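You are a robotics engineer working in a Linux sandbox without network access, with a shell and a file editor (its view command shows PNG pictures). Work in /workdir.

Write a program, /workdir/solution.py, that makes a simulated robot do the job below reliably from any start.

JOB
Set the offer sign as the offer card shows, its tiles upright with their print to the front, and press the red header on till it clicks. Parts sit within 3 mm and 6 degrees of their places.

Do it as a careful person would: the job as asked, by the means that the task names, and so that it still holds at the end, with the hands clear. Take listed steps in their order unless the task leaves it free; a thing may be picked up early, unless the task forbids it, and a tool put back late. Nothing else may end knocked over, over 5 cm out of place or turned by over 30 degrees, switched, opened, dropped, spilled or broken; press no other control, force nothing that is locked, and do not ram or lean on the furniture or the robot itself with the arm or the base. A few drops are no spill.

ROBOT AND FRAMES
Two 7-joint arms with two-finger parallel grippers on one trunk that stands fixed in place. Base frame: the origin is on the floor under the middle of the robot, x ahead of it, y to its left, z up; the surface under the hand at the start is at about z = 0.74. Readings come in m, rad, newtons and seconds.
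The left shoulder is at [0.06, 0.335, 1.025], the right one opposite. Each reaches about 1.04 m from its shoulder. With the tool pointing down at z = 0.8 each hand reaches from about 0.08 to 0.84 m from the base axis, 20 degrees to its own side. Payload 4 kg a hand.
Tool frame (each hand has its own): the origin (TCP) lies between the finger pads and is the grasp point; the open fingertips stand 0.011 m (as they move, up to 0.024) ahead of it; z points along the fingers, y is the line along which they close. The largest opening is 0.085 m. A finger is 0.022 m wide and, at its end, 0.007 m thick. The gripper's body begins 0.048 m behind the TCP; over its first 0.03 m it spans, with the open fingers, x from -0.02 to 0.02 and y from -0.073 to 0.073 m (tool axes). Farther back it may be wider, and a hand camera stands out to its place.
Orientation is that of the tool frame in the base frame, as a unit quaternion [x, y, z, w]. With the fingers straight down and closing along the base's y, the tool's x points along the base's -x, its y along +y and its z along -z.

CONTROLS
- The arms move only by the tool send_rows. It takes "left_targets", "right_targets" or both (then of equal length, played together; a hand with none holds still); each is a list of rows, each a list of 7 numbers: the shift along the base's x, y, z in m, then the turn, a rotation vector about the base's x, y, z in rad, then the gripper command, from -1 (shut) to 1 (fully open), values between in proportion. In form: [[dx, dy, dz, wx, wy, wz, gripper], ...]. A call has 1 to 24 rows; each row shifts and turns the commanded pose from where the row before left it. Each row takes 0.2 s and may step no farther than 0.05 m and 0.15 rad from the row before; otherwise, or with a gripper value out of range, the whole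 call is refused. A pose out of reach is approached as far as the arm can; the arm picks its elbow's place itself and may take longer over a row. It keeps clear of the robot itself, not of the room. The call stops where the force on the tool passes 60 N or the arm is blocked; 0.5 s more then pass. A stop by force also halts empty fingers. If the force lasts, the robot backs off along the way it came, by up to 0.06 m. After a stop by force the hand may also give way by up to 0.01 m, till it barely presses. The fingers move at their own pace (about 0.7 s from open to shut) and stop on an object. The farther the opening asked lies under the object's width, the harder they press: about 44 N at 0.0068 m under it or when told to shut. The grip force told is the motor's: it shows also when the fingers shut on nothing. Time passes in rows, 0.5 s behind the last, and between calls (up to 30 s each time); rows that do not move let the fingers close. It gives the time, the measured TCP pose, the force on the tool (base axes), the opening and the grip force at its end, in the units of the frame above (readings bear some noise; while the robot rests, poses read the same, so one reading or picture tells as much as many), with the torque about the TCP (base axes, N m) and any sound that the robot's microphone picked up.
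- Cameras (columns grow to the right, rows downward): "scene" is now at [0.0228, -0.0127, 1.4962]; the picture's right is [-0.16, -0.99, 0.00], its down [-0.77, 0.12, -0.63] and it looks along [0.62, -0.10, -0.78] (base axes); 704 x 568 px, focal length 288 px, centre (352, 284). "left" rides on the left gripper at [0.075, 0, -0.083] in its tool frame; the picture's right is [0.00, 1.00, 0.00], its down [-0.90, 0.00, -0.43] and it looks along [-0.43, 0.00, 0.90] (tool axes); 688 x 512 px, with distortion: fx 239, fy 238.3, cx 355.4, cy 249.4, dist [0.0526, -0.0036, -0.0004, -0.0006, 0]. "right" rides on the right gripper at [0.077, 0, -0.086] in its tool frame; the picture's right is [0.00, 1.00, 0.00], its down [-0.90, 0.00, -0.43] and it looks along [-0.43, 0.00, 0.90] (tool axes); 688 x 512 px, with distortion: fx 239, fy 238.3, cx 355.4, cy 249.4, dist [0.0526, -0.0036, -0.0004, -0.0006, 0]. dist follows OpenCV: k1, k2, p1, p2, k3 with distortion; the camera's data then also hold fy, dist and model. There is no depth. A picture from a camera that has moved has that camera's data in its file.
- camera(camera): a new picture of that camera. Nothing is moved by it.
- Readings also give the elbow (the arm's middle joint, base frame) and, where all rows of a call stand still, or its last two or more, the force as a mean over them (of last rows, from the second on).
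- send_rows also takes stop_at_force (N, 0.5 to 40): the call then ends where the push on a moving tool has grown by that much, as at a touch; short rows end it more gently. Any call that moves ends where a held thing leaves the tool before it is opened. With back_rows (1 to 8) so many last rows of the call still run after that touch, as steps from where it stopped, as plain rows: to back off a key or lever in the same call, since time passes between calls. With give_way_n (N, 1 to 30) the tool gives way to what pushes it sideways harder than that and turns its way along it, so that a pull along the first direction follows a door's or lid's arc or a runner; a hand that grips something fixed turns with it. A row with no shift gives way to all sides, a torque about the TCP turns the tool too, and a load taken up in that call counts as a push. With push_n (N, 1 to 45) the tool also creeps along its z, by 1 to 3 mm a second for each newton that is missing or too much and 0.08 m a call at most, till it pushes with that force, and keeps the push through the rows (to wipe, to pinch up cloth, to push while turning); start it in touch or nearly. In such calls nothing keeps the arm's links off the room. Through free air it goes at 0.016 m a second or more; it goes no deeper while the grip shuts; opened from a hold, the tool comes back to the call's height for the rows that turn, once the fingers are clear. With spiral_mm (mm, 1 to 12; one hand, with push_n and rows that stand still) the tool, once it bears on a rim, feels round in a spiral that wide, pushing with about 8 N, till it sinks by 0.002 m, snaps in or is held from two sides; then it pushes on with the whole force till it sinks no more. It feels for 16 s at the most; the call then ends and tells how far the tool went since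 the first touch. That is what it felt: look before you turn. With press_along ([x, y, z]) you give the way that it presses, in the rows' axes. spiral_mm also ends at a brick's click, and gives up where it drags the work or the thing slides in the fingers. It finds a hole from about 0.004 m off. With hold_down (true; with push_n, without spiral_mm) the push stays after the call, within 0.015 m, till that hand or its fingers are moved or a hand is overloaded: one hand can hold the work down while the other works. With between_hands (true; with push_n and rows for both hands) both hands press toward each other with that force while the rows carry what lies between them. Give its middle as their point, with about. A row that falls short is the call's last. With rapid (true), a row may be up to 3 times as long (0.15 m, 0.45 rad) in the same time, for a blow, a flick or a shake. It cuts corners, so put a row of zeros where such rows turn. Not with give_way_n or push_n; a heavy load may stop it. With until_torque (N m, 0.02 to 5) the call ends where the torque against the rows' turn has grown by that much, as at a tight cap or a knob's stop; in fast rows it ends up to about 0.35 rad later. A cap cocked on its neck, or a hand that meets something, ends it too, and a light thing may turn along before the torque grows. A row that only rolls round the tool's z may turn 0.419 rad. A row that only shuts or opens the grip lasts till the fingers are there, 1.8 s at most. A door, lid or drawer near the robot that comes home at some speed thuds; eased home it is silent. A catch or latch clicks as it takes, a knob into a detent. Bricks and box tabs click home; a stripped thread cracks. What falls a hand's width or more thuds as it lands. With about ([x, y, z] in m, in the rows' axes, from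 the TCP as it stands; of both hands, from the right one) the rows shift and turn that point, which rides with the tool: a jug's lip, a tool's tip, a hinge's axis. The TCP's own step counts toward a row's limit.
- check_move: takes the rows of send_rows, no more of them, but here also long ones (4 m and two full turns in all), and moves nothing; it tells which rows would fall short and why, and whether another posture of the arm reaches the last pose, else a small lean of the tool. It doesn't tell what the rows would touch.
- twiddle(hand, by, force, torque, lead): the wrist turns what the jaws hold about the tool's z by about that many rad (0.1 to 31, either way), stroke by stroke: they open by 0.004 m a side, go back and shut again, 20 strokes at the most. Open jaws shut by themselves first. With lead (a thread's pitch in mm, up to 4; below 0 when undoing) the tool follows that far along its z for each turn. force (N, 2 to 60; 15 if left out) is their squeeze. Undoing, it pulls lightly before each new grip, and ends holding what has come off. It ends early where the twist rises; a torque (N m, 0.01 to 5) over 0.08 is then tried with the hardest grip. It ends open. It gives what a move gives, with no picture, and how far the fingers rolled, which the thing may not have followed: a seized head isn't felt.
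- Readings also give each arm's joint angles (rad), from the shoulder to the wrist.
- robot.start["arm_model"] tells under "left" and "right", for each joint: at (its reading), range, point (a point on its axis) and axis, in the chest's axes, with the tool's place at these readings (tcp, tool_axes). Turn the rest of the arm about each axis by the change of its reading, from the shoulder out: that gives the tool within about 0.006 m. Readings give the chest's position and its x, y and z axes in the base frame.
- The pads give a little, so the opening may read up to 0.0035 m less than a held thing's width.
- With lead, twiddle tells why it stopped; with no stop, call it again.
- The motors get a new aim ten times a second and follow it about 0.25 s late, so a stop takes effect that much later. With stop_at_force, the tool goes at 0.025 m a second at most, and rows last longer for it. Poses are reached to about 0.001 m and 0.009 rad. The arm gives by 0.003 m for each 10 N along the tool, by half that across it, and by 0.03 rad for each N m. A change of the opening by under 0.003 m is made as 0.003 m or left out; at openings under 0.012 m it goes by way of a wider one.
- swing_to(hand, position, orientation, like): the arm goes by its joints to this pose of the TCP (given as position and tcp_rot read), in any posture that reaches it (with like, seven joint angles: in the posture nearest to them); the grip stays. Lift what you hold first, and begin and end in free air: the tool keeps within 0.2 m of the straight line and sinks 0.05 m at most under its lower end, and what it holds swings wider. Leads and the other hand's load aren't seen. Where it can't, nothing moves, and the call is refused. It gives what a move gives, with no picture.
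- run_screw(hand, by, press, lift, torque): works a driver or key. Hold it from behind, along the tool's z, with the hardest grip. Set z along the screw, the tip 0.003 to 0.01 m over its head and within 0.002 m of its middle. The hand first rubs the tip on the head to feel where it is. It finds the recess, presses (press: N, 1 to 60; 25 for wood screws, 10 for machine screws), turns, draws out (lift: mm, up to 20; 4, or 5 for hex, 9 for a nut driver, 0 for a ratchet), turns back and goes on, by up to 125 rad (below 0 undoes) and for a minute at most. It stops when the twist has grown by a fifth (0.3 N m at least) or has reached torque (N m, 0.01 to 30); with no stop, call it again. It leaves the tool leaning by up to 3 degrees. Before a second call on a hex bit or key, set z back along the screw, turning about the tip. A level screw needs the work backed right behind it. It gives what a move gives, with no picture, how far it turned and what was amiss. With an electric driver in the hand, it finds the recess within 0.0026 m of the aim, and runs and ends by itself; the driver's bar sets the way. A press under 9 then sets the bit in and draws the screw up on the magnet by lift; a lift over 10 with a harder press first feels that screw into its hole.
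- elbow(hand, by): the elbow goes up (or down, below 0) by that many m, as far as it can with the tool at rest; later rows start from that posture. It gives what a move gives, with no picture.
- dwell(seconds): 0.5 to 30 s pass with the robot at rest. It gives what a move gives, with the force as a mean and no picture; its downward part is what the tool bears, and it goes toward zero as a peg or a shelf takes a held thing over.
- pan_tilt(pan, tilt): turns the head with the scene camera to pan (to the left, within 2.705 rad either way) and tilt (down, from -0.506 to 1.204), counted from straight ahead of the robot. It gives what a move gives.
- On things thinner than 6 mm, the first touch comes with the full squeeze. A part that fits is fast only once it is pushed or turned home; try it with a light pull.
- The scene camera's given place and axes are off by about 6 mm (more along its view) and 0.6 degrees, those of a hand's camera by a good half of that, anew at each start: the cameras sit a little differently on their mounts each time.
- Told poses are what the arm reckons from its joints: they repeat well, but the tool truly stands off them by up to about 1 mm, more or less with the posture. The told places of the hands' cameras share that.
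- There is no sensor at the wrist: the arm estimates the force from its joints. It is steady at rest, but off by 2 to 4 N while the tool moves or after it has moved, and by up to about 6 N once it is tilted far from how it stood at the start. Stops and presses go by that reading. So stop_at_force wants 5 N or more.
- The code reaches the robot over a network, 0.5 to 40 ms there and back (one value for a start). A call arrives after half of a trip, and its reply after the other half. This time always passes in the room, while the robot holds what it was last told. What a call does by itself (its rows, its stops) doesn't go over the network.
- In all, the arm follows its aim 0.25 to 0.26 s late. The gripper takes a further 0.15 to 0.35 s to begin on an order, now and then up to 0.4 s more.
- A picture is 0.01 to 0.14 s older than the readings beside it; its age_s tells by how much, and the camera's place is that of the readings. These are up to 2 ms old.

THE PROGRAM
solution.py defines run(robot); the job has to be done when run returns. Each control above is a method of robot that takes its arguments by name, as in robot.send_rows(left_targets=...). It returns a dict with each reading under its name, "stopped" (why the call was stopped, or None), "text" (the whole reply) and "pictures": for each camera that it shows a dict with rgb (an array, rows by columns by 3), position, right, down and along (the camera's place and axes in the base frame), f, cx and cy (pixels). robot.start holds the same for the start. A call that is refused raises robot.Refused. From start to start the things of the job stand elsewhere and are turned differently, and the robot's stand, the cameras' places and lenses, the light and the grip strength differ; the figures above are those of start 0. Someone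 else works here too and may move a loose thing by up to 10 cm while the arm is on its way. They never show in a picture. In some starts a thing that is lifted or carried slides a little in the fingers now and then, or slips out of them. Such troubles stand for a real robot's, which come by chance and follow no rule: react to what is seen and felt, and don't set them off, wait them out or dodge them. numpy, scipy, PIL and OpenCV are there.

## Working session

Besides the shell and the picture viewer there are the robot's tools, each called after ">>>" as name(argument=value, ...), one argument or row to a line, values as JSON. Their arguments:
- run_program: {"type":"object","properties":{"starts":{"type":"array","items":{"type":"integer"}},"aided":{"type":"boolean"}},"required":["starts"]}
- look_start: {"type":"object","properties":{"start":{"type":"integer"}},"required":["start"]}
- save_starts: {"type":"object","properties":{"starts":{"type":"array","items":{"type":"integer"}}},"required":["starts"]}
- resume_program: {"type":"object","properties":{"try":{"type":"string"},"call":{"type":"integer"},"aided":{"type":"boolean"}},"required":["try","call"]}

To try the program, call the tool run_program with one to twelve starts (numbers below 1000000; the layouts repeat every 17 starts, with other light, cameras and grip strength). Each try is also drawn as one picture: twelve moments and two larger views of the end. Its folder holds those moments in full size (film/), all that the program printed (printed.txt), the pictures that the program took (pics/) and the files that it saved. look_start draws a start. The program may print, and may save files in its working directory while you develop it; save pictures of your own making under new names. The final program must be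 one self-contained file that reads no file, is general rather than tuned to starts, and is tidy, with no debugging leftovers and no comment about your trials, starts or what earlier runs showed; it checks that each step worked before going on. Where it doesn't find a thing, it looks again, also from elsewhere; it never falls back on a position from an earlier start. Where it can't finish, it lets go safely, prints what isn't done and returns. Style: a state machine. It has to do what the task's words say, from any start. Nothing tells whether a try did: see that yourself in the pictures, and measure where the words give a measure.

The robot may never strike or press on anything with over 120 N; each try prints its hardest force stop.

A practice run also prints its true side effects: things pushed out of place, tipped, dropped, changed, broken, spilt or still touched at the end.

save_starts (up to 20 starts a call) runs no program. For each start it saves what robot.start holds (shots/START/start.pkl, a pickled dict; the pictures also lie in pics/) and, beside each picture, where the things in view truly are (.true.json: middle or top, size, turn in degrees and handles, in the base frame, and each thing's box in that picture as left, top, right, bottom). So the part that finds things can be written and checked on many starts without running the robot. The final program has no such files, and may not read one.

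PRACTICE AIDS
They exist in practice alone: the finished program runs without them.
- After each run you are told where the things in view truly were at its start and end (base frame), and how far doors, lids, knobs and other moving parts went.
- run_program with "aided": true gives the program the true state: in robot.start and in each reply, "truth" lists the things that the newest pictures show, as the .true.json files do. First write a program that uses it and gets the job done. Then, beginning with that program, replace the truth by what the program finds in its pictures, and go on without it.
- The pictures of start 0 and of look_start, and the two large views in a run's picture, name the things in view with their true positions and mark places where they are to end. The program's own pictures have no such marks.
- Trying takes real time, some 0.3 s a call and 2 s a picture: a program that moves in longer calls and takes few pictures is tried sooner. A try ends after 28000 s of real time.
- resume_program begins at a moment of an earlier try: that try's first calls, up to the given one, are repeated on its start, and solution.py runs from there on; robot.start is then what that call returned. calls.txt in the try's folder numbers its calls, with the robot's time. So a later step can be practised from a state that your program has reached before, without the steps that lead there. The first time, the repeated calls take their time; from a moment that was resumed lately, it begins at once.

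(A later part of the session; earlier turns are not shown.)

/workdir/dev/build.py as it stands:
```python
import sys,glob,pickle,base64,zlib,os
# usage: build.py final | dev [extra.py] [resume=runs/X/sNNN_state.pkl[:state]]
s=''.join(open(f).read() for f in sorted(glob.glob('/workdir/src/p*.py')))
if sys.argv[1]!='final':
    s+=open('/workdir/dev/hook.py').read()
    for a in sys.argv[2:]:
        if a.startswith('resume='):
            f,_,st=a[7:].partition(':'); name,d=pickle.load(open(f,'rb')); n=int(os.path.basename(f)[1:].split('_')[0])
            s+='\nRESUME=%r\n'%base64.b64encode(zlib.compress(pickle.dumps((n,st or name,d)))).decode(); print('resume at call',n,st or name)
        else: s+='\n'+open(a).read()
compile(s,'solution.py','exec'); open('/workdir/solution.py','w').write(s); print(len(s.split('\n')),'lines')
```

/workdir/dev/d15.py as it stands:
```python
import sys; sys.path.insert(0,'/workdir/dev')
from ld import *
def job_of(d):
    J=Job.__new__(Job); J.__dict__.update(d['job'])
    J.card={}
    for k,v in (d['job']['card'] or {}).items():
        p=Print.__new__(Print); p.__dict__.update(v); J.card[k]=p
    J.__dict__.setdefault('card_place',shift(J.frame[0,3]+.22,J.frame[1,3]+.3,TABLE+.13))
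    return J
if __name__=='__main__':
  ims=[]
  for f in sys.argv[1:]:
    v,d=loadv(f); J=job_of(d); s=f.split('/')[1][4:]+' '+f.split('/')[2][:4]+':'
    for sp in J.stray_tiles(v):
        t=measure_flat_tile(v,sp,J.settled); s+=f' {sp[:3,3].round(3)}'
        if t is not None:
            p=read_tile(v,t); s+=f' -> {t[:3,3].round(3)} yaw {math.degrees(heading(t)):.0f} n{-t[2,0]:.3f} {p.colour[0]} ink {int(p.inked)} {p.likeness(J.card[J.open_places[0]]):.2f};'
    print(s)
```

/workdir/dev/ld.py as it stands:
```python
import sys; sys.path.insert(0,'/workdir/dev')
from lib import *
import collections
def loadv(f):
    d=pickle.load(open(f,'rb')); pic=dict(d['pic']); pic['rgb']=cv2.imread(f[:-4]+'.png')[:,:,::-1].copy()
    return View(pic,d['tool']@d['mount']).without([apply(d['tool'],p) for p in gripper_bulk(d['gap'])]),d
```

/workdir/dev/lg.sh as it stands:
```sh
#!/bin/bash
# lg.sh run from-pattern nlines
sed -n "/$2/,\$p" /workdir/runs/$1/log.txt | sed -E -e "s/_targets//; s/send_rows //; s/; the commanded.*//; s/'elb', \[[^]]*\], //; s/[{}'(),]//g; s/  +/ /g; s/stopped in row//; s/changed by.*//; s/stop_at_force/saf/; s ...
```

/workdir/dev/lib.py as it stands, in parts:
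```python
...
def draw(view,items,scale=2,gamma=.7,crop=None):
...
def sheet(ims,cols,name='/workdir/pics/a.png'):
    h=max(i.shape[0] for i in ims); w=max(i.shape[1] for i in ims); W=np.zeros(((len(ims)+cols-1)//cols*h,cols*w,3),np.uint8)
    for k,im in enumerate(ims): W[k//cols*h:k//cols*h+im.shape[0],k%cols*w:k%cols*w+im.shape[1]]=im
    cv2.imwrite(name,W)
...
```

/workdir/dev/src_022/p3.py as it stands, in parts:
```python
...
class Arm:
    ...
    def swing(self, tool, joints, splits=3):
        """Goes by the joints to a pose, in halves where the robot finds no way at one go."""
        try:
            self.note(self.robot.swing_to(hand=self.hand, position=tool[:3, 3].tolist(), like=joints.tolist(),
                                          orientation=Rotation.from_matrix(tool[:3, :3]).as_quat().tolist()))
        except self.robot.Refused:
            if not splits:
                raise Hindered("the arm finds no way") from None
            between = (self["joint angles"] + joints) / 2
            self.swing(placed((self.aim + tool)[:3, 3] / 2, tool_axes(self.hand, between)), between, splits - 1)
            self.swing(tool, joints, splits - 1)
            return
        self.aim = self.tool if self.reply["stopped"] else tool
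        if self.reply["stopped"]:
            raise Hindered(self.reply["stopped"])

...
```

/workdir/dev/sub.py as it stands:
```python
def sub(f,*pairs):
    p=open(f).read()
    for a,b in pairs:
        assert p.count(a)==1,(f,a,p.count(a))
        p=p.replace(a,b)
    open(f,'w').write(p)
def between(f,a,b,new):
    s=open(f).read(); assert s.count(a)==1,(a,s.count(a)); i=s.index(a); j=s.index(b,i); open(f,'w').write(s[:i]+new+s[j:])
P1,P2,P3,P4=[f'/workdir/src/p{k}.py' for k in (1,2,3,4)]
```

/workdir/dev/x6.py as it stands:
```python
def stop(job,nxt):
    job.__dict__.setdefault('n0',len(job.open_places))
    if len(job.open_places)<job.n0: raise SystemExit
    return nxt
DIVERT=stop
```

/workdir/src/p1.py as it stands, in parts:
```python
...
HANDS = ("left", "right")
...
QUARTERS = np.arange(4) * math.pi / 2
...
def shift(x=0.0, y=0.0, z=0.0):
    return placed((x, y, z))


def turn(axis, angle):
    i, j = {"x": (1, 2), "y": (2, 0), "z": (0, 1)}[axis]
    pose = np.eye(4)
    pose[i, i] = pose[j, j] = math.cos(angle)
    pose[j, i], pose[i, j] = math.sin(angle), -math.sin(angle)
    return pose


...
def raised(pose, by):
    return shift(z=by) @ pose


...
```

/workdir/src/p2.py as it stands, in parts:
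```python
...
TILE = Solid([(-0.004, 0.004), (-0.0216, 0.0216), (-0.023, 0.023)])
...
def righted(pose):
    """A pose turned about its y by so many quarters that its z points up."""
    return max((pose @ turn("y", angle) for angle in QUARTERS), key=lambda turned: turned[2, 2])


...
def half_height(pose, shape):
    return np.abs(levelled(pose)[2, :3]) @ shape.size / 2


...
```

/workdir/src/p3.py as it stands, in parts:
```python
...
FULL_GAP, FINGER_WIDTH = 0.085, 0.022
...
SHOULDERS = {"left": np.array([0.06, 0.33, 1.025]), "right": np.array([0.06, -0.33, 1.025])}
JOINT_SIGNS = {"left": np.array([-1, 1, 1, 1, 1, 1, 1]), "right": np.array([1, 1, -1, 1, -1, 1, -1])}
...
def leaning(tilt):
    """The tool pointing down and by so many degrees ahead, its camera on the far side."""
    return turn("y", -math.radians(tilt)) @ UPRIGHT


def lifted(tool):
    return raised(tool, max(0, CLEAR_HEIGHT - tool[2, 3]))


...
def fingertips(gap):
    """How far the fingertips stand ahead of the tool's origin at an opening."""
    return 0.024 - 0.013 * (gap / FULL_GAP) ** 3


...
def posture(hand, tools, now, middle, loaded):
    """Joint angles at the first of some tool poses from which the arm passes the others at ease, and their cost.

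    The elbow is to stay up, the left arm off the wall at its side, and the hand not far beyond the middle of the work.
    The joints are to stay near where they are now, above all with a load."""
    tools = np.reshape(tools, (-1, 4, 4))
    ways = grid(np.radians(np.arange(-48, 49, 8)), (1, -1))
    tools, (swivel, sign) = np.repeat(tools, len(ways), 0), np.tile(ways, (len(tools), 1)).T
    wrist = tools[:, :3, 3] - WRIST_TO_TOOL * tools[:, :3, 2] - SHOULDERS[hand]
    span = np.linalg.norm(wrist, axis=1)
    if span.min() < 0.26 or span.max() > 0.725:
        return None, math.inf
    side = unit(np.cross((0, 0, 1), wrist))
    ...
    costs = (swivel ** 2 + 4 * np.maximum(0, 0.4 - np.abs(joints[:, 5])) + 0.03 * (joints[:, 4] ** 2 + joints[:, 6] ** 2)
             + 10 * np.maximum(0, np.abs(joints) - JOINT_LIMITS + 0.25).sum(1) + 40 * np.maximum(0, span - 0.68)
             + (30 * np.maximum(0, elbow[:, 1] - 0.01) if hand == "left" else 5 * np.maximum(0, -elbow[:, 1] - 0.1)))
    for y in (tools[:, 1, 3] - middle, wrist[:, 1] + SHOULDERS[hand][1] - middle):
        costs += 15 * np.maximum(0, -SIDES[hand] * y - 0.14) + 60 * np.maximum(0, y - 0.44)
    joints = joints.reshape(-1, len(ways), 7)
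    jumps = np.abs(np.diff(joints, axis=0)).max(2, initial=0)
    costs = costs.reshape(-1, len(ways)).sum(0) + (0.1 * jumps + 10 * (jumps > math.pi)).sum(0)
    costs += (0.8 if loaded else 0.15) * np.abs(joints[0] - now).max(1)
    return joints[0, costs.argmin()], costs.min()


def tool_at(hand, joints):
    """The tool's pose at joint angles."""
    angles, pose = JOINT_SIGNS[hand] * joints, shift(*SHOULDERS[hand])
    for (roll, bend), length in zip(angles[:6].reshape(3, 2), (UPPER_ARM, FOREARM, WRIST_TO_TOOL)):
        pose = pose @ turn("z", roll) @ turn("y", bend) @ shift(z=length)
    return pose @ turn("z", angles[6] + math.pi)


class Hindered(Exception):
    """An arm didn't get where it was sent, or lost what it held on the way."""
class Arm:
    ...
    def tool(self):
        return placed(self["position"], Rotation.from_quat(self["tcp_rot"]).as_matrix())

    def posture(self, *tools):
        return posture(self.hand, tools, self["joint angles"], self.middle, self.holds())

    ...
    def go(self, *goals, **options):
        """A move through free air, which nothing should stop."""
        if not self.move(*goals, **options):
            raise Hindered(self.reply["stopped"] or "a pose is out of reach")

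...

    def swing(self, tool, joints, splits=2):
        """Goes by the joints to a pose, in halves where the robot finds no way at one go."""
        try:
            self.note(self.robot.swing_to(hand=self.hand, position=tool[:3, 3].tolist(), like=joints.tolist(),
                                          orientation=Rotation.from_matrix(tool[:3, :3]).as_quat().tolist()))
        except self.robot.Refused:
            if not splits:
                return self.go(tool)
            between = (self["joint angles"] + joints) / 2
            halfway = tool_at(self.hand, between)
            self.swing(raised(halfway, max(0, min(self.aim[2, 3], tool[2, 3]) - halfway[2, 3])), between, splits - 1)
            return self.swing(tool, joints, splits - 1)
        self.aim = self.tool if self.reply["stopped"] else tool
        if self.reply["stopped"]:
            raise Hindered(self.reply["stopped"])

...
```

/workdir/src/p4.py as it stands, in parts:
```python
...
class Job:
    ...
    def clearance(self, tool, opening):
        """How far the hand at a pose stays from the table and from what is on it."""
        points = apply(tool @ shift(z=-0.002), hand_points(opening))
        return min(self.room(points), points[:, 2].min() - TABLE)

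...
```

```bash
cd /workdir && grep -v "^    fit" runs/024_start38/log.txt > /tmp/l.txt; mkdir -p runs/tmp; cp /tmp/l.txt runs/tmp/log.txt; dev/lg.sh tmp "STATE pick_dropped" 22 | cut -c1-120; echo ...; dev/lg.sh tmp "#259" 22 | cut -c1-140;  dev/lg.sh tmp "#350" 10 | cut -c1-140
```

```text
STATE pick_dropped_tile after call 222 t 388.0 open 4
 #223 left: 2 t 390.4 l [0.4642 0.1285 0.9903] F [-2.4 -1.0 -0.9] gap 0.0567 [0.3 0.8 0.0] 
 #224 swing_to t 395.1 l [0.6067 0.0807 0.9902] F [-0.8 -0.7 -1.0] gap 0.0567 [1.2 0.5 1.4] 
 #225 left: 5 t 397.1 l [0.6062 0.0802 0.8406] F [0.2 -1.4 0.1] gap 0.0567 [2.1 0.6 0.5] 
 #226 look v226_pick_dropped_tile_l
 #227 left: 7 saf: 10 t 400.3 l [0.6309 0.0775 0.7865] F [-0.8 -2.1 0.2] gap 0.0567 [2.2 0.6 0.4] 
 #228 look v228_pick_dropped_tile_l
 #229 left: 1 t 402.0 l [0.631 0.0777 0.7865] F [-1.0 -2.1 0.3] gap 0.0439 [2.2 0.6 0.4] 
 #230 left: 7 t 403.9 l [0.6051 0.0787 0.8405] F [-1.2 -2.3 -2.0] gap 0.0439 [2.1 0.6 0.5] 
STATE shift_tile after call 230 t 403.9 open 4
 #231 left: 6 t 405.9 l [0.5597 0.0785 1.0499] F [0.0 -1.5 -2.3] gap 0.0439 [1.1 0.6 1.6] 
 #232 swing_to t 410.8 l [0.4199 0.0777 1.0497] F [-1.3 0.4 -1.1] gap 0.0439 [-0.3 1.2 1.3] 
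 #233 left: 7 t 412.7 l [0.42 0.0782 0.7925] F [0.1 -1.1 -1.7] gap 0.0439 [-0.6 0.4 1.7] 
 #234 left: 8 saf: 7 t 415.0 l [0.4208 0.0776 0.7683] F [-0.2 -1.4 0.4] gap 0.0439 [-0.6 0.3 1.7]  8  the force on the t
 #235 left: 1 t 416.3 l [0.4208 0.0776 0.7683] F [-0.1 -1.7 -0.7] gap 0.0629 [-0.6 0.3 1.7] 
 #236 left: 2 t 417.2 l [0.4202 0.0783 0.8184] F [-2.3 0.0 -1.1] gap 0.0629 [-0.5 0.5 1.6] 
STATE find_dropped_tile after call 236 t 417.2 open 4
 #237 left: 7 t 419.3 l [0.4195 0.0785 1.0496] F [-0.9 -0.9 -1.3] gap 0.0629 [-0.3 1.2 1.3] 
 #238 swing_to t 426.0 l [0.4403 0.1119 1.0503] F [-1.3 0.5 -1.0] gap 0.0629 [0.2 0.9 -0.8] 
 #239 left: 2 t 426.9 l [0.4404 0.1119 1.0502] F [-1.3 0.4 -0.9] gap 0.0629 [0.2 0.9 -0.8] 
 #240 look v240_find_dropped_tile_l
 #241 swing_to t 429.8 l [0.2692 0.1215 0.9913] F [-1.3 -0.5 0.4] gap 0.0629 [-0.0 1.1 -1.5] 
...
 #259 right: 8 saf: 10 t 464.8 r [0.4196 0.0871 0.7625] F [0.1 -1.1 0.5] gap 0.0567 [0.0 0.8 0.7] 
 #260 look v260_pick_dropped_tile_r
 #261 right: 1 t 466.7 r [0.4195 0.0871 0.7637] F [-0.8 -0.6 0.4] gap 0.0439 [0.0 0.8 0.7] 
 #262 right: 8 t 468.8 r [0.4196 0.0871 0.8287] F [0.0 -0.8 -0.7] gap 0.0439 [0.0 0.9 0.7] 
STATE carry_tile after call 262 t 468.8 open 4
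 #263 right: 7 t 470.8 r [0.4202 0.0869 1.0502] F [-0.4 -1.1 1.1] gap 0.0439 [0.0 1.5 0.7] 
 #264 swing_to REFUSED it found no way there; nothing moved [ 1.3 0.8 0.2 1.9 -1.2 -1.3 0.4] [0.55 0.07 1.05]
 #264 swing_to REFUSED it found no way there; nothing moved [ 1.1 0.7 0.1 1.5 -0.6 0.1 0.5] [0.46 0.33 1.05]
 #264 swing_to REFUSED it found no way there; nothing moved [ 1. 0.6 0. 1.2 -0.3 0.8 0.6] [0.42 0.26 1.05]
 #264 right: 5 t 472.3 r [0.4156 0.2585 1.0505] F [-2.3 -2.5 0.9] gap 0.0439 [-0.2 1.0 0.5] 
 #265 swing_to REFUSED it found no way there; nothing moved [ 1.1 0.7 0.1 1.5 -0.6 0.1 0.5] [0.46 0.33 1.05]
 #265 right: 6 t 474.0 r [0.456 0.3236 1.0514] F [-13.1 -21.0 1.2] gap 0.0439 [-0.2 0.2 0.2] 
STATE recover after call 265 t 474.0 open 4
 #266 swing_to REFUSED it found no way there; nothing moved [0.9 0.6 0. 1.2 0. 1.4 0.7] [0.42 0.09 0.99]
 #266 swing_to REFUSED it found no way there; nothing moved [ 0.9 0.6 0. 1.3 -0.1 0.8 0.5] [0.44 0.23 0.99]
 #266 swing_to REFUSED it found no way there; nothing moved [ 1. 0.6 0. 1.4 -0.2 0.5 0.3] [0.45 0.28 1.02]
 #266 right: 3 t 475.3 r [0.4571 0.2871 1.0152] F [1.4 -1.6 0.2] gap 0.0439 [-0.1 0.6 0.3] 
STATE recover after call 266 t 475.3 open 4
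 #267 swing_to t 478.3 r [0.4192 0.0889 0.9908] F [-0.1 -1.4 -0.6] gap 0.0439 [0.0 1.4 0.7] 
 #268 right: 7 t 480.2 r [0.4201 0.0886 0.7891] F [0.1 -0.4 0.1] gap 0.0439 [0.0 0.9 0.7] 
 #269 right: 8 saf: 7 t 482.4 r [0.4196 0.089 0.7677] F [-0.1 -1.3 0.9] gap 0.0439 [0.0 0.8 0.7]  8  the force on the tool 
 #270 right: 1 t 483.7 r [0.4195 0.089 0.7677] F [-0.2 -1.4 1.0] gap 0.0629 [0.0 0.8 0.7] 
 #350 look v350_pick_dropped_tile_l
 #351 left: 1 t 644.0 l [0.4201 0.0857 0.7635] F [-0.3 -0.7 1.9] gap 0.0439 [-0.3 0.6 -1.9] 
 #352 left: 8 t 646.2 l [0.4206 0.0858 0.8292] F [-0.2 -0.4 0.3] gap 0.0439 [-0.2 0.7 -2.0] 
STATE carry_tile after call 352 t 646.2 open 4
 #353 left: 7 t 648.2 l [0.4196 0.0861 1.0503] F [-1.2 -0.6 -0.8] gap 0.0439 [-0.1 1.4 -2.1] 
 #354 swing_to REFUSED it found no way there; nothing moved [ 1.1 0.7 0.2 2.3 -1. -1.3 0.1] [0.55 0.07 1.05]
 #354 swing_to t 652.2 l [0.5335 -0.0858 1.0505] F [-1.8 -0.3 -1.4] gap 0.0439 [-0.3 0.3 -1.3] 
 #355 swing_to t 659.3 l [0.5502 0.0689 1.0495] F [-2.4 -5.1 -2.4] gap 0.0439 [-1.0 -1.3 0.1] 
 #356 left: 3 t 660.4 l [0.5502 0.0688 0.9681] F [-3.5 -2.7 -2.8] gap 0.0439 [-1.0 -1.5 -0.1] 
 #357 left: 4 t 661.8 l [0.6501 0.069 0.9677] F [-3.8 -5.7 -2.5] gap 0.0439 [-0.8 -1.3 -0.1] 
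```

```bash
cd /workdir && cat > dev/e12.py <<'EOF'
import sys,re; sys.path.insert(0,'dev')
from sub import *
sub(P3,("    costs += (0.8 if loaded else 0.15) * np.abs(joints[0] - now).max(1)\n",
"    costs += 0.15 * np.abs(joints[0] - now).max(1) + 2 * loaded * (joints[0, :, 5] * now[5] < 0)\n"),
("The joints are to stay near where they are now, above all with a load.","The joints are to stay near where they are now, and a loaded wrist bent to the same side."),
('''                return self.go(tool)
            between = (self["joint angles"] + joints) / 2
            halfway = tool_at(self.hand, between)
            self.swing(raised(halfway, max(0, min(self.aim[2, 3], tool[2, 3]) - halfway[2, 3])), between, splits - 1)
            return self.swing(tool, joints, splits - 1)
''','''                raise Hindered("the arm finds no way") from None
            self.swing(*self.halfway(tool, joints), splits - 1)
            self.swing(tool, joints, splits - 1)
            return
'''),
('''    def swing(self, tool, joints, splits=2):''','''    def halfway(self, tool, joints):
        """A pose and joint angles halfway to others, in the straight line's direction from the shoulder and not under it."""
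        middle, between = (self.aim + tool) / 2, (self["joint angles"] + joints) / 2
        wanted, found = (complex(*(pose[:3, 3] - SHOULDERS[self.hand])[:2]) for pose in (middle, tool_at(self.hand, between)))
        between[0] += JOINT_SIGNS[self.hand][0] * np.angle(wanted / found)
        pose = tool_at(self.hand, between)
        return raised(pose, max(0, middle[2, 3] - pose[2, 3])), between

    def swing(self, tool, joints, splits=2):'''))
EOF
python3 dev/e12.py && python3 dev/build.py dev dev/x6.py resume=runs/024_start38/s262_carry_tile.pkl; grep -n "^26[0-3] " runs/024_start38/calls.txt; grep -E "^ *#(20[3-6]|262)" runs/024_start38/log.txt | cut -c1-60; grep -E "^20[3-6] " runs/024_start38/calls.txt
```

```text
resume at call 262 carry_tile
1706 lines
260:260 464.8 s camera
261:261 466.7 s send_rows
262:262 468.8 s send_rows
263:263 470.8 s send_rows
  #205 send_rows {'left_targets': 5} t 368.5 ('l', [0.642, 0
  #206 swing_to {} t 371.9 ('l', [0.4405, 0.112, 1.0503], 'F
  #262 send_rows {'right_targets': 8} t 468.8 ('r', [0.4196,
203 366.2 s camera
204 366.9 s send_rows
205 368.5 s send_rows
206 371.9 s swing_to
```

>>> resume_program(
  try="024_start38",
  call=262,
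)

```text
start 38: the program ran to its end; ended at 498 s after 17 calls; force stops 0; side effects: none; picture: runs/025_start38/film.png
truly, at the start (base frame, m): letter n tile middle [0.581, 0.329, 0.769], turned -98.0 degrees; figure seven tile middle [0.571, 0.26, 0.769], turned -98.0 degrees; letter s tile middle [0.562, 0.19, 0.769], turned -98.0 degrees; stroke tile middle [0.665, 0.317, 0.769], turned -98.0 degrees; letter d tile middle [0.646, 0.179, 0.769], turned -98.0 degrees; letter l tile middle [0.749, 0.306, 0.769], turned -98.0 degrees; letter p tile middle [0.593, -0.231, 0.769], turned -81.0 degrees; letter y tile middle [0.604, -0.3, 0.769], turned -81.0 degrees; rupee tile middle [0.614, -0.37, 0.769], turned -81.0 degrees; letter i tile middle [0.677, -0.218, 0.769], turned -81.0 degrees; figure nine tile middle [0.688, -0.287, 0.769], turned -81.0 degrees; letter o tile middle [0.698, -0.357, 0.769], turned -81.0 degrees; red sign header middle [0.493, -0.023, 0.759], turned -125.0 degrees; figure six tile middle [0.656, 0.248, 0.769], turned -98.0 degrees
truly, at the end (base frame, m): letter n tile middle [0.67, 0.016, 0.831], turned -90.0 degrees; figure seven tile middle [0.67, 0.016, 0.785], turned -90.0 degrees; letter s tile middle [0.562, 0.19, 0.769], turned -98.0 degrees; stroke tile middle [0.67, -0.087, 0.785], turned -90.0 degrees; letter d tile middle [0.671, 0.067, 0.877], turned -90.0 degrees; letter l tile middle [0.67, -0.036, 0.831], turned -90.0 degrees; letter p tile middle [0.593, -0.231, 0.769], turned -81.0 degrees; letter y tile middle [0.67, -0.087, 0.831], turned -90.0 degrees; rupee tile middle [0.67, 0.067, 0.785], turned -89.0 degrees; letter i tile middle [0.677, -0.218, 0.769], turned -81.0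 degrees; figure nine tile middle [0.67, -0.036, 0.785], turned -90.0 degrees; letter o tile middle [0.671, 0.067, 0.831], turned -90.0 degrees; red sign header middle [0.493, -0.023, 0.759], turned -125.0 degrees; figure six tile middle [0.656, 0.248, 0.769], turned -98.0 degrees; tile stand middle [0.688, -0.287, 0.748], turned -81.0 degrees; tile stand middle [0.656, 0.248, 0.748], turned -98.0 degrees
t 497.6 calls 278 elb 0.252 cpu 1 #265 refused
```

```bash
cd /workdir && dev/lg.sh 025_start38 "STATE carry" 9 | cut -c1-130; python3 dev/build.py dev dev/x6.py resume=runs/022_start40/s162_find_dropped_tile.pkl
```

```text
STATE carry_tile after call 263 t 0 open 4
 #264 right: 7 t 471.4 r [0.4199 0.0867 1.0503] F [-0.9 -0.9 -1.1] gap 0.0439 [0.0 1.5 0.7] 
 #265 swing_to REFUSED it found no way there; nothing moved [ 1. 0.8 -0.2 1.9 2. 1.5 -2.6] [0.55 0.07 1.05]
 #265 swing_to t 477.0 r [0.4415 0.0367 1.0506] F [-0.9 -1.5 1.1] gap 0.0439 [1.0 1.6 -0.9] 
 #266 swing_to t 482.7 r [0.5502 0.0691 1.0501] F [-1.4 0.3 0.2] gap 0.0439 [2.0 1.5 -2.6] 
 #267 right: 3 t 483.8 r [0.5495 0.0688 0.9707] F [-2.1 -0.9 0.2] gap 0.0439 [2.0 1.6 -2.8] 
 #268 right: 4 t 485.1 r [0.6502 0.0691 0.9707] F [-1.7 0.6 0.1] gap 0.0439 [2.2 1.4 -2.7] 
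STATE insert_tile after call 268 t 485.1 open 4
 #269 look v269_insert_tile_r
resume at call 162 find_dropped_tile
1706 lines
```

>>> resume_program(
  try="022_start40",
  call=162,
)

```text
start 40: the program ran to its end; ended at 429 s after 93 calls; force stops 0; side effects: none; picture: runs/026_start40/film.png
truly, at the start (base frame, m): letter n tile middle [0.578, 0.383, 0.769], turned -99.0 degrees; figure seven tile middle [0.567, 0.314, 0.769], turned -99.0 degrees; letter s tile middle [0.556, 0.245, 0.769], turned -99.0 degrees; stroke tile middle [0.662, 0.37, 0.769], turned -99.0 degrees; letter d tile middle [0.64, 0.232, 0.769], turned -99.0 degrees; letter l tile middle [0.746, 0.357, 0.769], turned -99.0 degrees; letter p tile middle [0.638, -0.169, 0.769], turned -88.0 degrees; letter y tile middle [0.641, -0.239, 0.769], turned -88.0 degrees; rupee tile middle [0.644, -0.309, 0.769], turned -88.0 degrees; letter i tile middle [0.723, -0.166, 0.769], turned -88.0 degrees; figure nine tile middle [0.726, -0.236, 0.769], turned -88.0 degrees; letter o tile middle [0.729, -0.306, 0.769], turned -88.0 degrees; red sign header middle [0.538, 0.025, 0.759], turned -68.0 degrees
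truly, at the end (base frame, m): letter n tile middle [0.67, 0.066, 0.831], turned -90.0 degrees; figure seven tile middle [0.67, 0.066, 0.785], turned -90.0 degrees; letter s tile middle [0.556, 0.245, 0.769], turned -99.0 degrees; stroke tile middle [0.67, -0.036, 0.785], turned -90.0 degrees; letter d tile middle [0.64, 0.232, 0.769], turned -99.0 degrees; letter l tile middle [0.729, 0.062, 0.75], turned -96.0 degrees; letter p tile middle [0.638, -0.169, 0.769], turned -88.0 degrees; letter y tile middle [0.641, -0.239, 0.769], turned -88.0 degrees; rupee tile middle [0.67, 0.117, 0.785], turned -90.0 degrees; letter i tile middle [0.723, -0.166, 0.769], turned -88.0 degrees; figure nine tile middle [0.67, 0.015, 0.785], turned -90.0 degrees; letter o tile middle [0.67, 0.117, 0.831], turned -90.0 degrees; red sign header middle [0.538, 0.025, 0.759], turned -68.0 degrees; figure six tile middle [0.651, 0.301, 0.769], turned -99.0 degrees; tile stand middle [0.651, 0.301, 0.748], turned -99.0 degrees; red bumper middle [0.57, -0.49, 0.751], turned -90.0 degrees
Not done: 6 of the tiles and the header couldn't be set (a part lies where the fingers can't get at it).
t 428.9 calls 255 elb 0.335 cpu 4 pick
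```

```bash
cd /workdir && grep -E "STATE|dropped \[" runs/026_start40/log.txt | cut -c1-90 | head -30; python3 dev/build.py dev dev/x6.py resume=runs/022_start42/s301_insert_tile.pkl
```

```text
STATE find_dropped_tile after call 163 t 0 open 6
    dropped [0.7269 0.0626 0.7483] [ 0.2  -0.02  0.98] True
STATE pick_dropped_tile after call 252 t 417.1 open 6
STATE drag_tile after call 252 t 417.1 open 6
resume at call 301 insert_tile
1706 lines
```

>>> resume_program(
  try="022_start42",
  call=301,
)

```text
start 42: the program ran to its end; ended at 666 s after 106 calls; force stops 0; side effects: none; picture: runs/027_start42/film.png
truly, at the start (base frame, m): letter n tile middle [0.572, 0.276, 0.769], turned -89.0 degrees; figure seven tile middle [0.573, 0.206, 0.769], turned -89.0 degrees; letter s tile middle [0.574, 0.136, 0.769], turned -89.0 degrees; stroke tile middle [0.657, 0.277, 0.769], turned -89.0 degrees; letter d tile middle [0.659, 0.137, 0.769], turned -89.0 degrees; letter l tile middle [0.742, 0.278, 0.769], turned -89.0 degrees; letter p tile middle [0.479, -0.229, 0.769], turned -109.0 degrees; letter y tile middle [0.456, -0.295, 0.769], turned -109.0 degrees; rupee tile middle [0.434, -0.362, 0.769], turned -109.0 degrees; letter i tile middle [0.56, -0.257, 0.769], turned -109.0 degrees; figure nine tile middle [0.537, -0.323, 0.769], turned -109.0 degrees; letter o tile middle [0.514, -0.389, 0.769], turned -109.0 degrees; red sign header middle [0.541, -0.057, 0.759], turned -87.0 degrees
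truly, at the end (base frame, m): letter n tile middle [0.669, -0.034, 0.831], turned -90.0 degrees; figure seven tile middle [0.67, -0.034, 0.785], turned -90.0 degrees; letter s tile middle [0.562, 0.125, 0.769], turned -84.0 degrees; stroke tile middle [0.671, -0.137, 0.785], turned -90.0 degrees; letter d tile middle [0.646, 0.134, 0.769], turned -84.0 degrees; letter l tile middle [0.67, -0.086, 0.831], turned -90.0 degrees; letter p tile middle [0.479, -0.229, 0.769], turned -109.0 degrees; letter y tile middle [0.457, -0.296, 0.769], turned -109.0 degrees; rupee tile middle [0.67, 0.017, 0.785], turned -90.0 degrees; letter i tile middle [0.56, -0.257, 0.769], turned -109.0 degrees; figure nine tile middle [0.67, -0.085, 0.785], turned -91.0 degrees; letter o tile middle [0.67, 0.017, 0.831], turned -91.0 degrees; red sign header middle [0.541, -0.057, 0.759], turned -87.0 degrees; figure six tile middle [0.639, 0.203, 0.769], turned -84.0 degrees; tile stand middle [0.537, -0.323, 0.748], turned -109.0 degrees; figure one tile middle [0.617, -0.351, 0.769], turned -109.0 degrees
t 666.4 calls 406 elb 0.2869 cpu 4 #307 insert_tile: the force on; examine; #323 insert_tile: the force on; #329 insert_tile: the force on; #333 insert_tile: the force on; again insert_tile/6; examine; #344 REC; #348 recover: the force on; pick; #393 refused; again insert_tile/6
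```

```bash
cd /workdir && dev/lg.sh 027_start42 "STATE examine" 24 | cut -c1-130; dev/lg.sh 027_start42 "#333" 20 | cut -c1-130; ls runs/027_start42/v*exam*.png; cat > dev/d27.py <<'EOF'
import sys; sys.path.insert(0,'/workdir/dev')
from d15 import *
v,d=loadv('runs/026_start40/'+sorted(os.listdir('runs/026_start40'))[-3][:-4]+'.pkl') if 0 else loadv(sorted(glob.glob('runs/026_start40/v*.pkl'))[-1])
J=job_of(d); J.__dict__.update({k:x for k,x in pickle.load(open('runs/026_start40/s252_drag_tile.pkl','rb'))[1].items() if k in('dropped','header','standing')})
T=J.dropped; print(J.frame[:3,3],J.header is not None and J.header[:3,3])
out=[]
for tilt,yaw,spin in itertools.product((0,25,45),range(-180,180,45),QUARTERS):
    top=(righted(T)@shift(0,0,half_height(T,TILE)))[:3,3]
    tool=shift(*top)@turn('z',math.radians(yaw))@leaning(tilt)@turn('z',spin); tool=tool@shift(*np.sign(tool[2,:2].round(3))*(FINGER_WIDTH/2,.007),-fingertips(0))
    c=J.clearance(raised(tool,.015),0)
    e=[posture(h,[lifted(tool),tool],np.zeros(7),J.frame[1,3],0)[1] for h in HANDS]
    if c>-.02 and min(e)<1e3: print(tilt,yaw,round(math.degrees(spin)),round(c,4),np.round(e,1))
EOF
python3 dev/d27.py
```

```text
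STATE examine_tile after call 308 t 496.7 open 6
 #309 left: 5 t 498.4 l [0.5427 -0.01 1.0276] F [0.2 -0.1 -1.1] gap 0.0439 [0.5 1.0 -1.0] 
 #310 swing_to t 501.9 r [0.4231 -0.2126 1.0588] F [1.0 0.7 1.5] gap 0.0556 [-0.6 1.0 0.1] 
 #311 right: 2 t 502.8 r [0.4231 -0.2129 1.0588] F [1.0 0.8 1.5] gap 0.0556 [-0.6 1.0 0.1] 
 #312 right: 4 t 504.2 r [0.4414 -0.085 0.9981] F [0.1 2.2 1.5] gap 0.0556 [-0.5 0.5 -0.2] 
 #313 look v313_examine_tile_r
 #314 right: 4 t 505.6 r [0.4224 -0.2125 1.059] F [0.2 1.4 1.6] gap 0.0556 [-0.6 1.0 0.1] 
 #315 swing_to t 509.1 r [0.4498 -0.4007 1.0799] F [0.2 1.0 1.4] gap 0.0556 [-0.0 0.9 0.3] 
 #316 right: 2 t 510.0 r [0.4499 -0.4002 1.0798] F [0.3 1.0 1.6] gap 0.0556 [-0.0 0.9 0.3] 
 fit TILE any 0.36 [ -0.8 -0.1 2.1 -1. -61.2 1.3] at [ 0.5463 -0.0102 1.0026]
 fit TILE any 0.41 [ 0.6 1.7 -0.9 -1.2 13.2 -3.5] at [ 0.5424 -0.0075 1.0001]
STATE carry_tile after call 316 t 510.0 open 6
 #317 left: 5 t 511.6 l [0.5626 -0.0856 0.9807] F [1.6 -0.3 -1.0] gap 0.0439 [0.5 1.0 -1.1] 
 #318 left: 4 t 513.0 l [0.662 -0.0846 0.9798] F [-0.5 0.4 0.0] gap 0.0439 [0.5 1.1 -0.9] 
STATE insert_tile after call 318 t 513.0 open 6
 #319 look v319_insert_tile_l
 fit FRAME dark 0.82 [ 0.2 -0.3 -0.2 0.9 -2.3 -2.8] at [ 0.6693 -0.0604 0.7398]
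 fit TILE any 0.7 [-0.1 -0.1 -0.6 0.7 -2.7 -0.4] at [ 0.6664 -0.0849 0.952 ]
 #320 left: 1 t 514.1 l [0.662 -0.0863 0.9724] F [-0.6 -0.8 -0.1] gap 0.0439 [0.5 1.1 -0.9] 
 #321 look v321_insert_tile_l
 fit FRAME dark 0.81 [-0.9 -1.1 0. 1.3 2.4 -1. ] at [ 0.6682 -0.0613 0.74 ]
 fit TILE any 0.69 [-0.1 -0.1 -0.4 0.7 -1.4 -0.4] at [ 0.6662 -0.0867 0.9443]
 #322 left: 1 t 515.0 l [0.662 -0.0858 0.9722] F [0.0 -0.9 -1.4] gap 0.0439 [0.5 1.1 -0.9] 
 #323 left: 6 saf: 8 t 516.7 l [0.6649 -0.0855 0.9561] F [3.3 -0.9 -0.5] gap 0.0439 [0.5 1.0 -0.9]  6  the force on the tool 
 #333 left: 6 saf: 8 t 524.6 l [0.6653 -0.0856 0.955] F [1.5 -0.2 1.3] gap 0.0439 [0.4 1.0 -0.9]  6  the force on the tool 
 #334 left: 3 t 525.7 l [0.6665 -0.0849 0.9753] F [-0.6 -0.9 -1.2] gap 0.0439 [0.4 1.1 -0.9] 
STATE examine_tile after call 334 t 525.7 open 6
 #335 left: 5 t 527.4 l [0.5451 -0.009 1.0285] F [0.3 0.1 -1.3] gap 0.0439 [0.4 1.0 -1.0] 
 #336 swing_to t 530.3 r [0.4061 -0.2055 1.0592] F [0.3 2.3 1.8] gap 0.0556 [-0.8 1.0 0.1] 
 #337 right: 2 t 531.2 r [0.4062 -0.2057 1.0591] F [0.3 2.2 2.0] gap 0.0556 [-0.8 1.0 0.1] 
 #338 right: 4 t 532.5 r [0.4308 -0.0797 0.9976] F [0.9 0.8 2.7] gap 0.0556 [-1.2 0.8 0.2] 
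 #339 look v339_examine_tile_r
 #340 right: 4 t 533.9 r [0.4063 -0.2056 1.0584] F [1.0 1.2 2.4] gap 0.0556 [-0.8 1.0 0.1] 
 #341 swing_to t 536.7 r [0.45 -0.4002 1.0799] F [0.3 -1.2 2.4] gap 0.0556 [-0.0 0.9 0.2] 
 #342 right: 2 t 537.6 r [0.4499 -0.4001 1.0799] F [0.4 -1.4 2.4] gap 0.0556 [-0.0 0.9 0.2] 
 fit TILE any 0.43 [ 2. 2. 1. -2.1 -87.6 -0.9] at [ 0.5511 -0.0075 1.0008]
 fit TILE any 0.52 [ 1.4 2.1 -1.6 -3.3 -0.1 -8.1] at [ 0.5453 -0.0068 1.004 ]
STATE carry_tile after call 342 t 537.6 open 6
 #343 left: 5 t 539.4 l [0.5763 -0.0875 0.9781] F [0.7 -0.2 0.5] gap 0.0439 [0.2 1.4 -0.8] 
 #344 left: 4 t 541.1 l [0.6525 -0.0866 0.9762] F [0.2 -0.4 -0.3] gap 0.0439 [0.2 1.8 -0.6] 
STATE recover after call 344 t 541.1 open 6
 #345 left: 2 t 543.3 l [0.6503 -0.0857 0.9896] F [0.1 -0.2 -0.9] gap 0.0439 [0.2 1.8 -0.6] 
 #346 swing_to t 548.2 l [0.4167 -0.0682 0.99] F [0.4 -0.7 0.6] gap 0.0439 [-0.1 1.2 0.8] 
 #347 left: 6 t 549.9 l [0.4163 -0.0682 0.8117] F [-0.3 0.5 0.4] gap 0.0439 [-0.1 0.7 0.8] 
runs/027_start42/v313_examine_tile_r.png
runs/027_start42/v339_examine_tile_r.png
[0.6677 0.0414 0.74  ] [0.539  0.0224 0.76  ]
25 -90 0 -0.0004 [2.3 inf]
25 -90 90 -0.001 [2.7 inf]
25 -90 180 -0.0013 [2.4 inf]
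25 -90 270 -0.01 [2.1 inf]
25 -45 0 -0.002 [0.2 inf]
25 -45 90 -0.0019 [0.7 inf]
25 -45 180 -0.0021 [0.8 inf]
25 -45 270 -0.0021 [0.3 inf]
25 0 0 -0.0014 [0.2 1.4]
25 0 90 -0.002 [0.3 1.8]
25 0 180 -0.0013 [0.8 1.9]
25 0 270 -0.002 [0.7 1.3]
25 45 0 -0.0021 [2.1 0.8]
25 45 90 -0.0021 [1.9 0.7]
25 45 180 -0.0021 [2.2 1.5]
25 45 270 -0.0019 [2.5 1. ]
45 -90 0 -0.0004 [1.1 inf]
45 -90 90 -0.001 [1.2 inf]
45 -90 180 -0.0013 [ 1. inf]
45 -90 270 -0.01 [0.8 inf]
45 -45 0 -0.0021 [0.7 inf]
45 -45 90 -0.0022 [0.6 inf]
45 -45 180 -0.0021 [0.6 inf]
45 -45 270 -0.002 [0.5 inf]
45 0 0 -0.0021 [0.7 0.5]
45 0 90 -0.002 [0.5 0.7]
45 0 180 -0.0021 [0.7 0.6]
45 0 270 -0.0021 [0.6 0.3]
45 45 0 -0.0021 [0.9 0.7]
45 45 90 -0.0021 [0.7 0.6]
45 45 180 -0.0021 [0.8 0.9]
45 45 270 -0.0019 [1.1 0.7]
45 90 0 -0.0005 [inf  2.]
45 90 90 -0.0011 [inf 1.8]
45 90 180 -0.0017 [inf 2.1]
45 90 270 -0.0006 [inf 2.3]
```

```bash
cd /workdir && cat > dev/d28.py <<'EOF'
import sys; sys.path.insert(0,'/workdir/dev')
from d15 import *
ims=[]
for f in sys.argv[1:]:
    v,d=loadv(f); J=job_of(d); a=d['job']['arms'][d['job']['arm']]; e=a['aim']@J.held
    ims+=[draw(v,[],1,.7)[:400,100:600],draw(v,[(TILE,e)],3,.7,(500,400))]
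sheet(ims,2)
EOF
python3 dev/d28.py runs/027_start42/v*exam*.pkl
```

```text
(no output)
```

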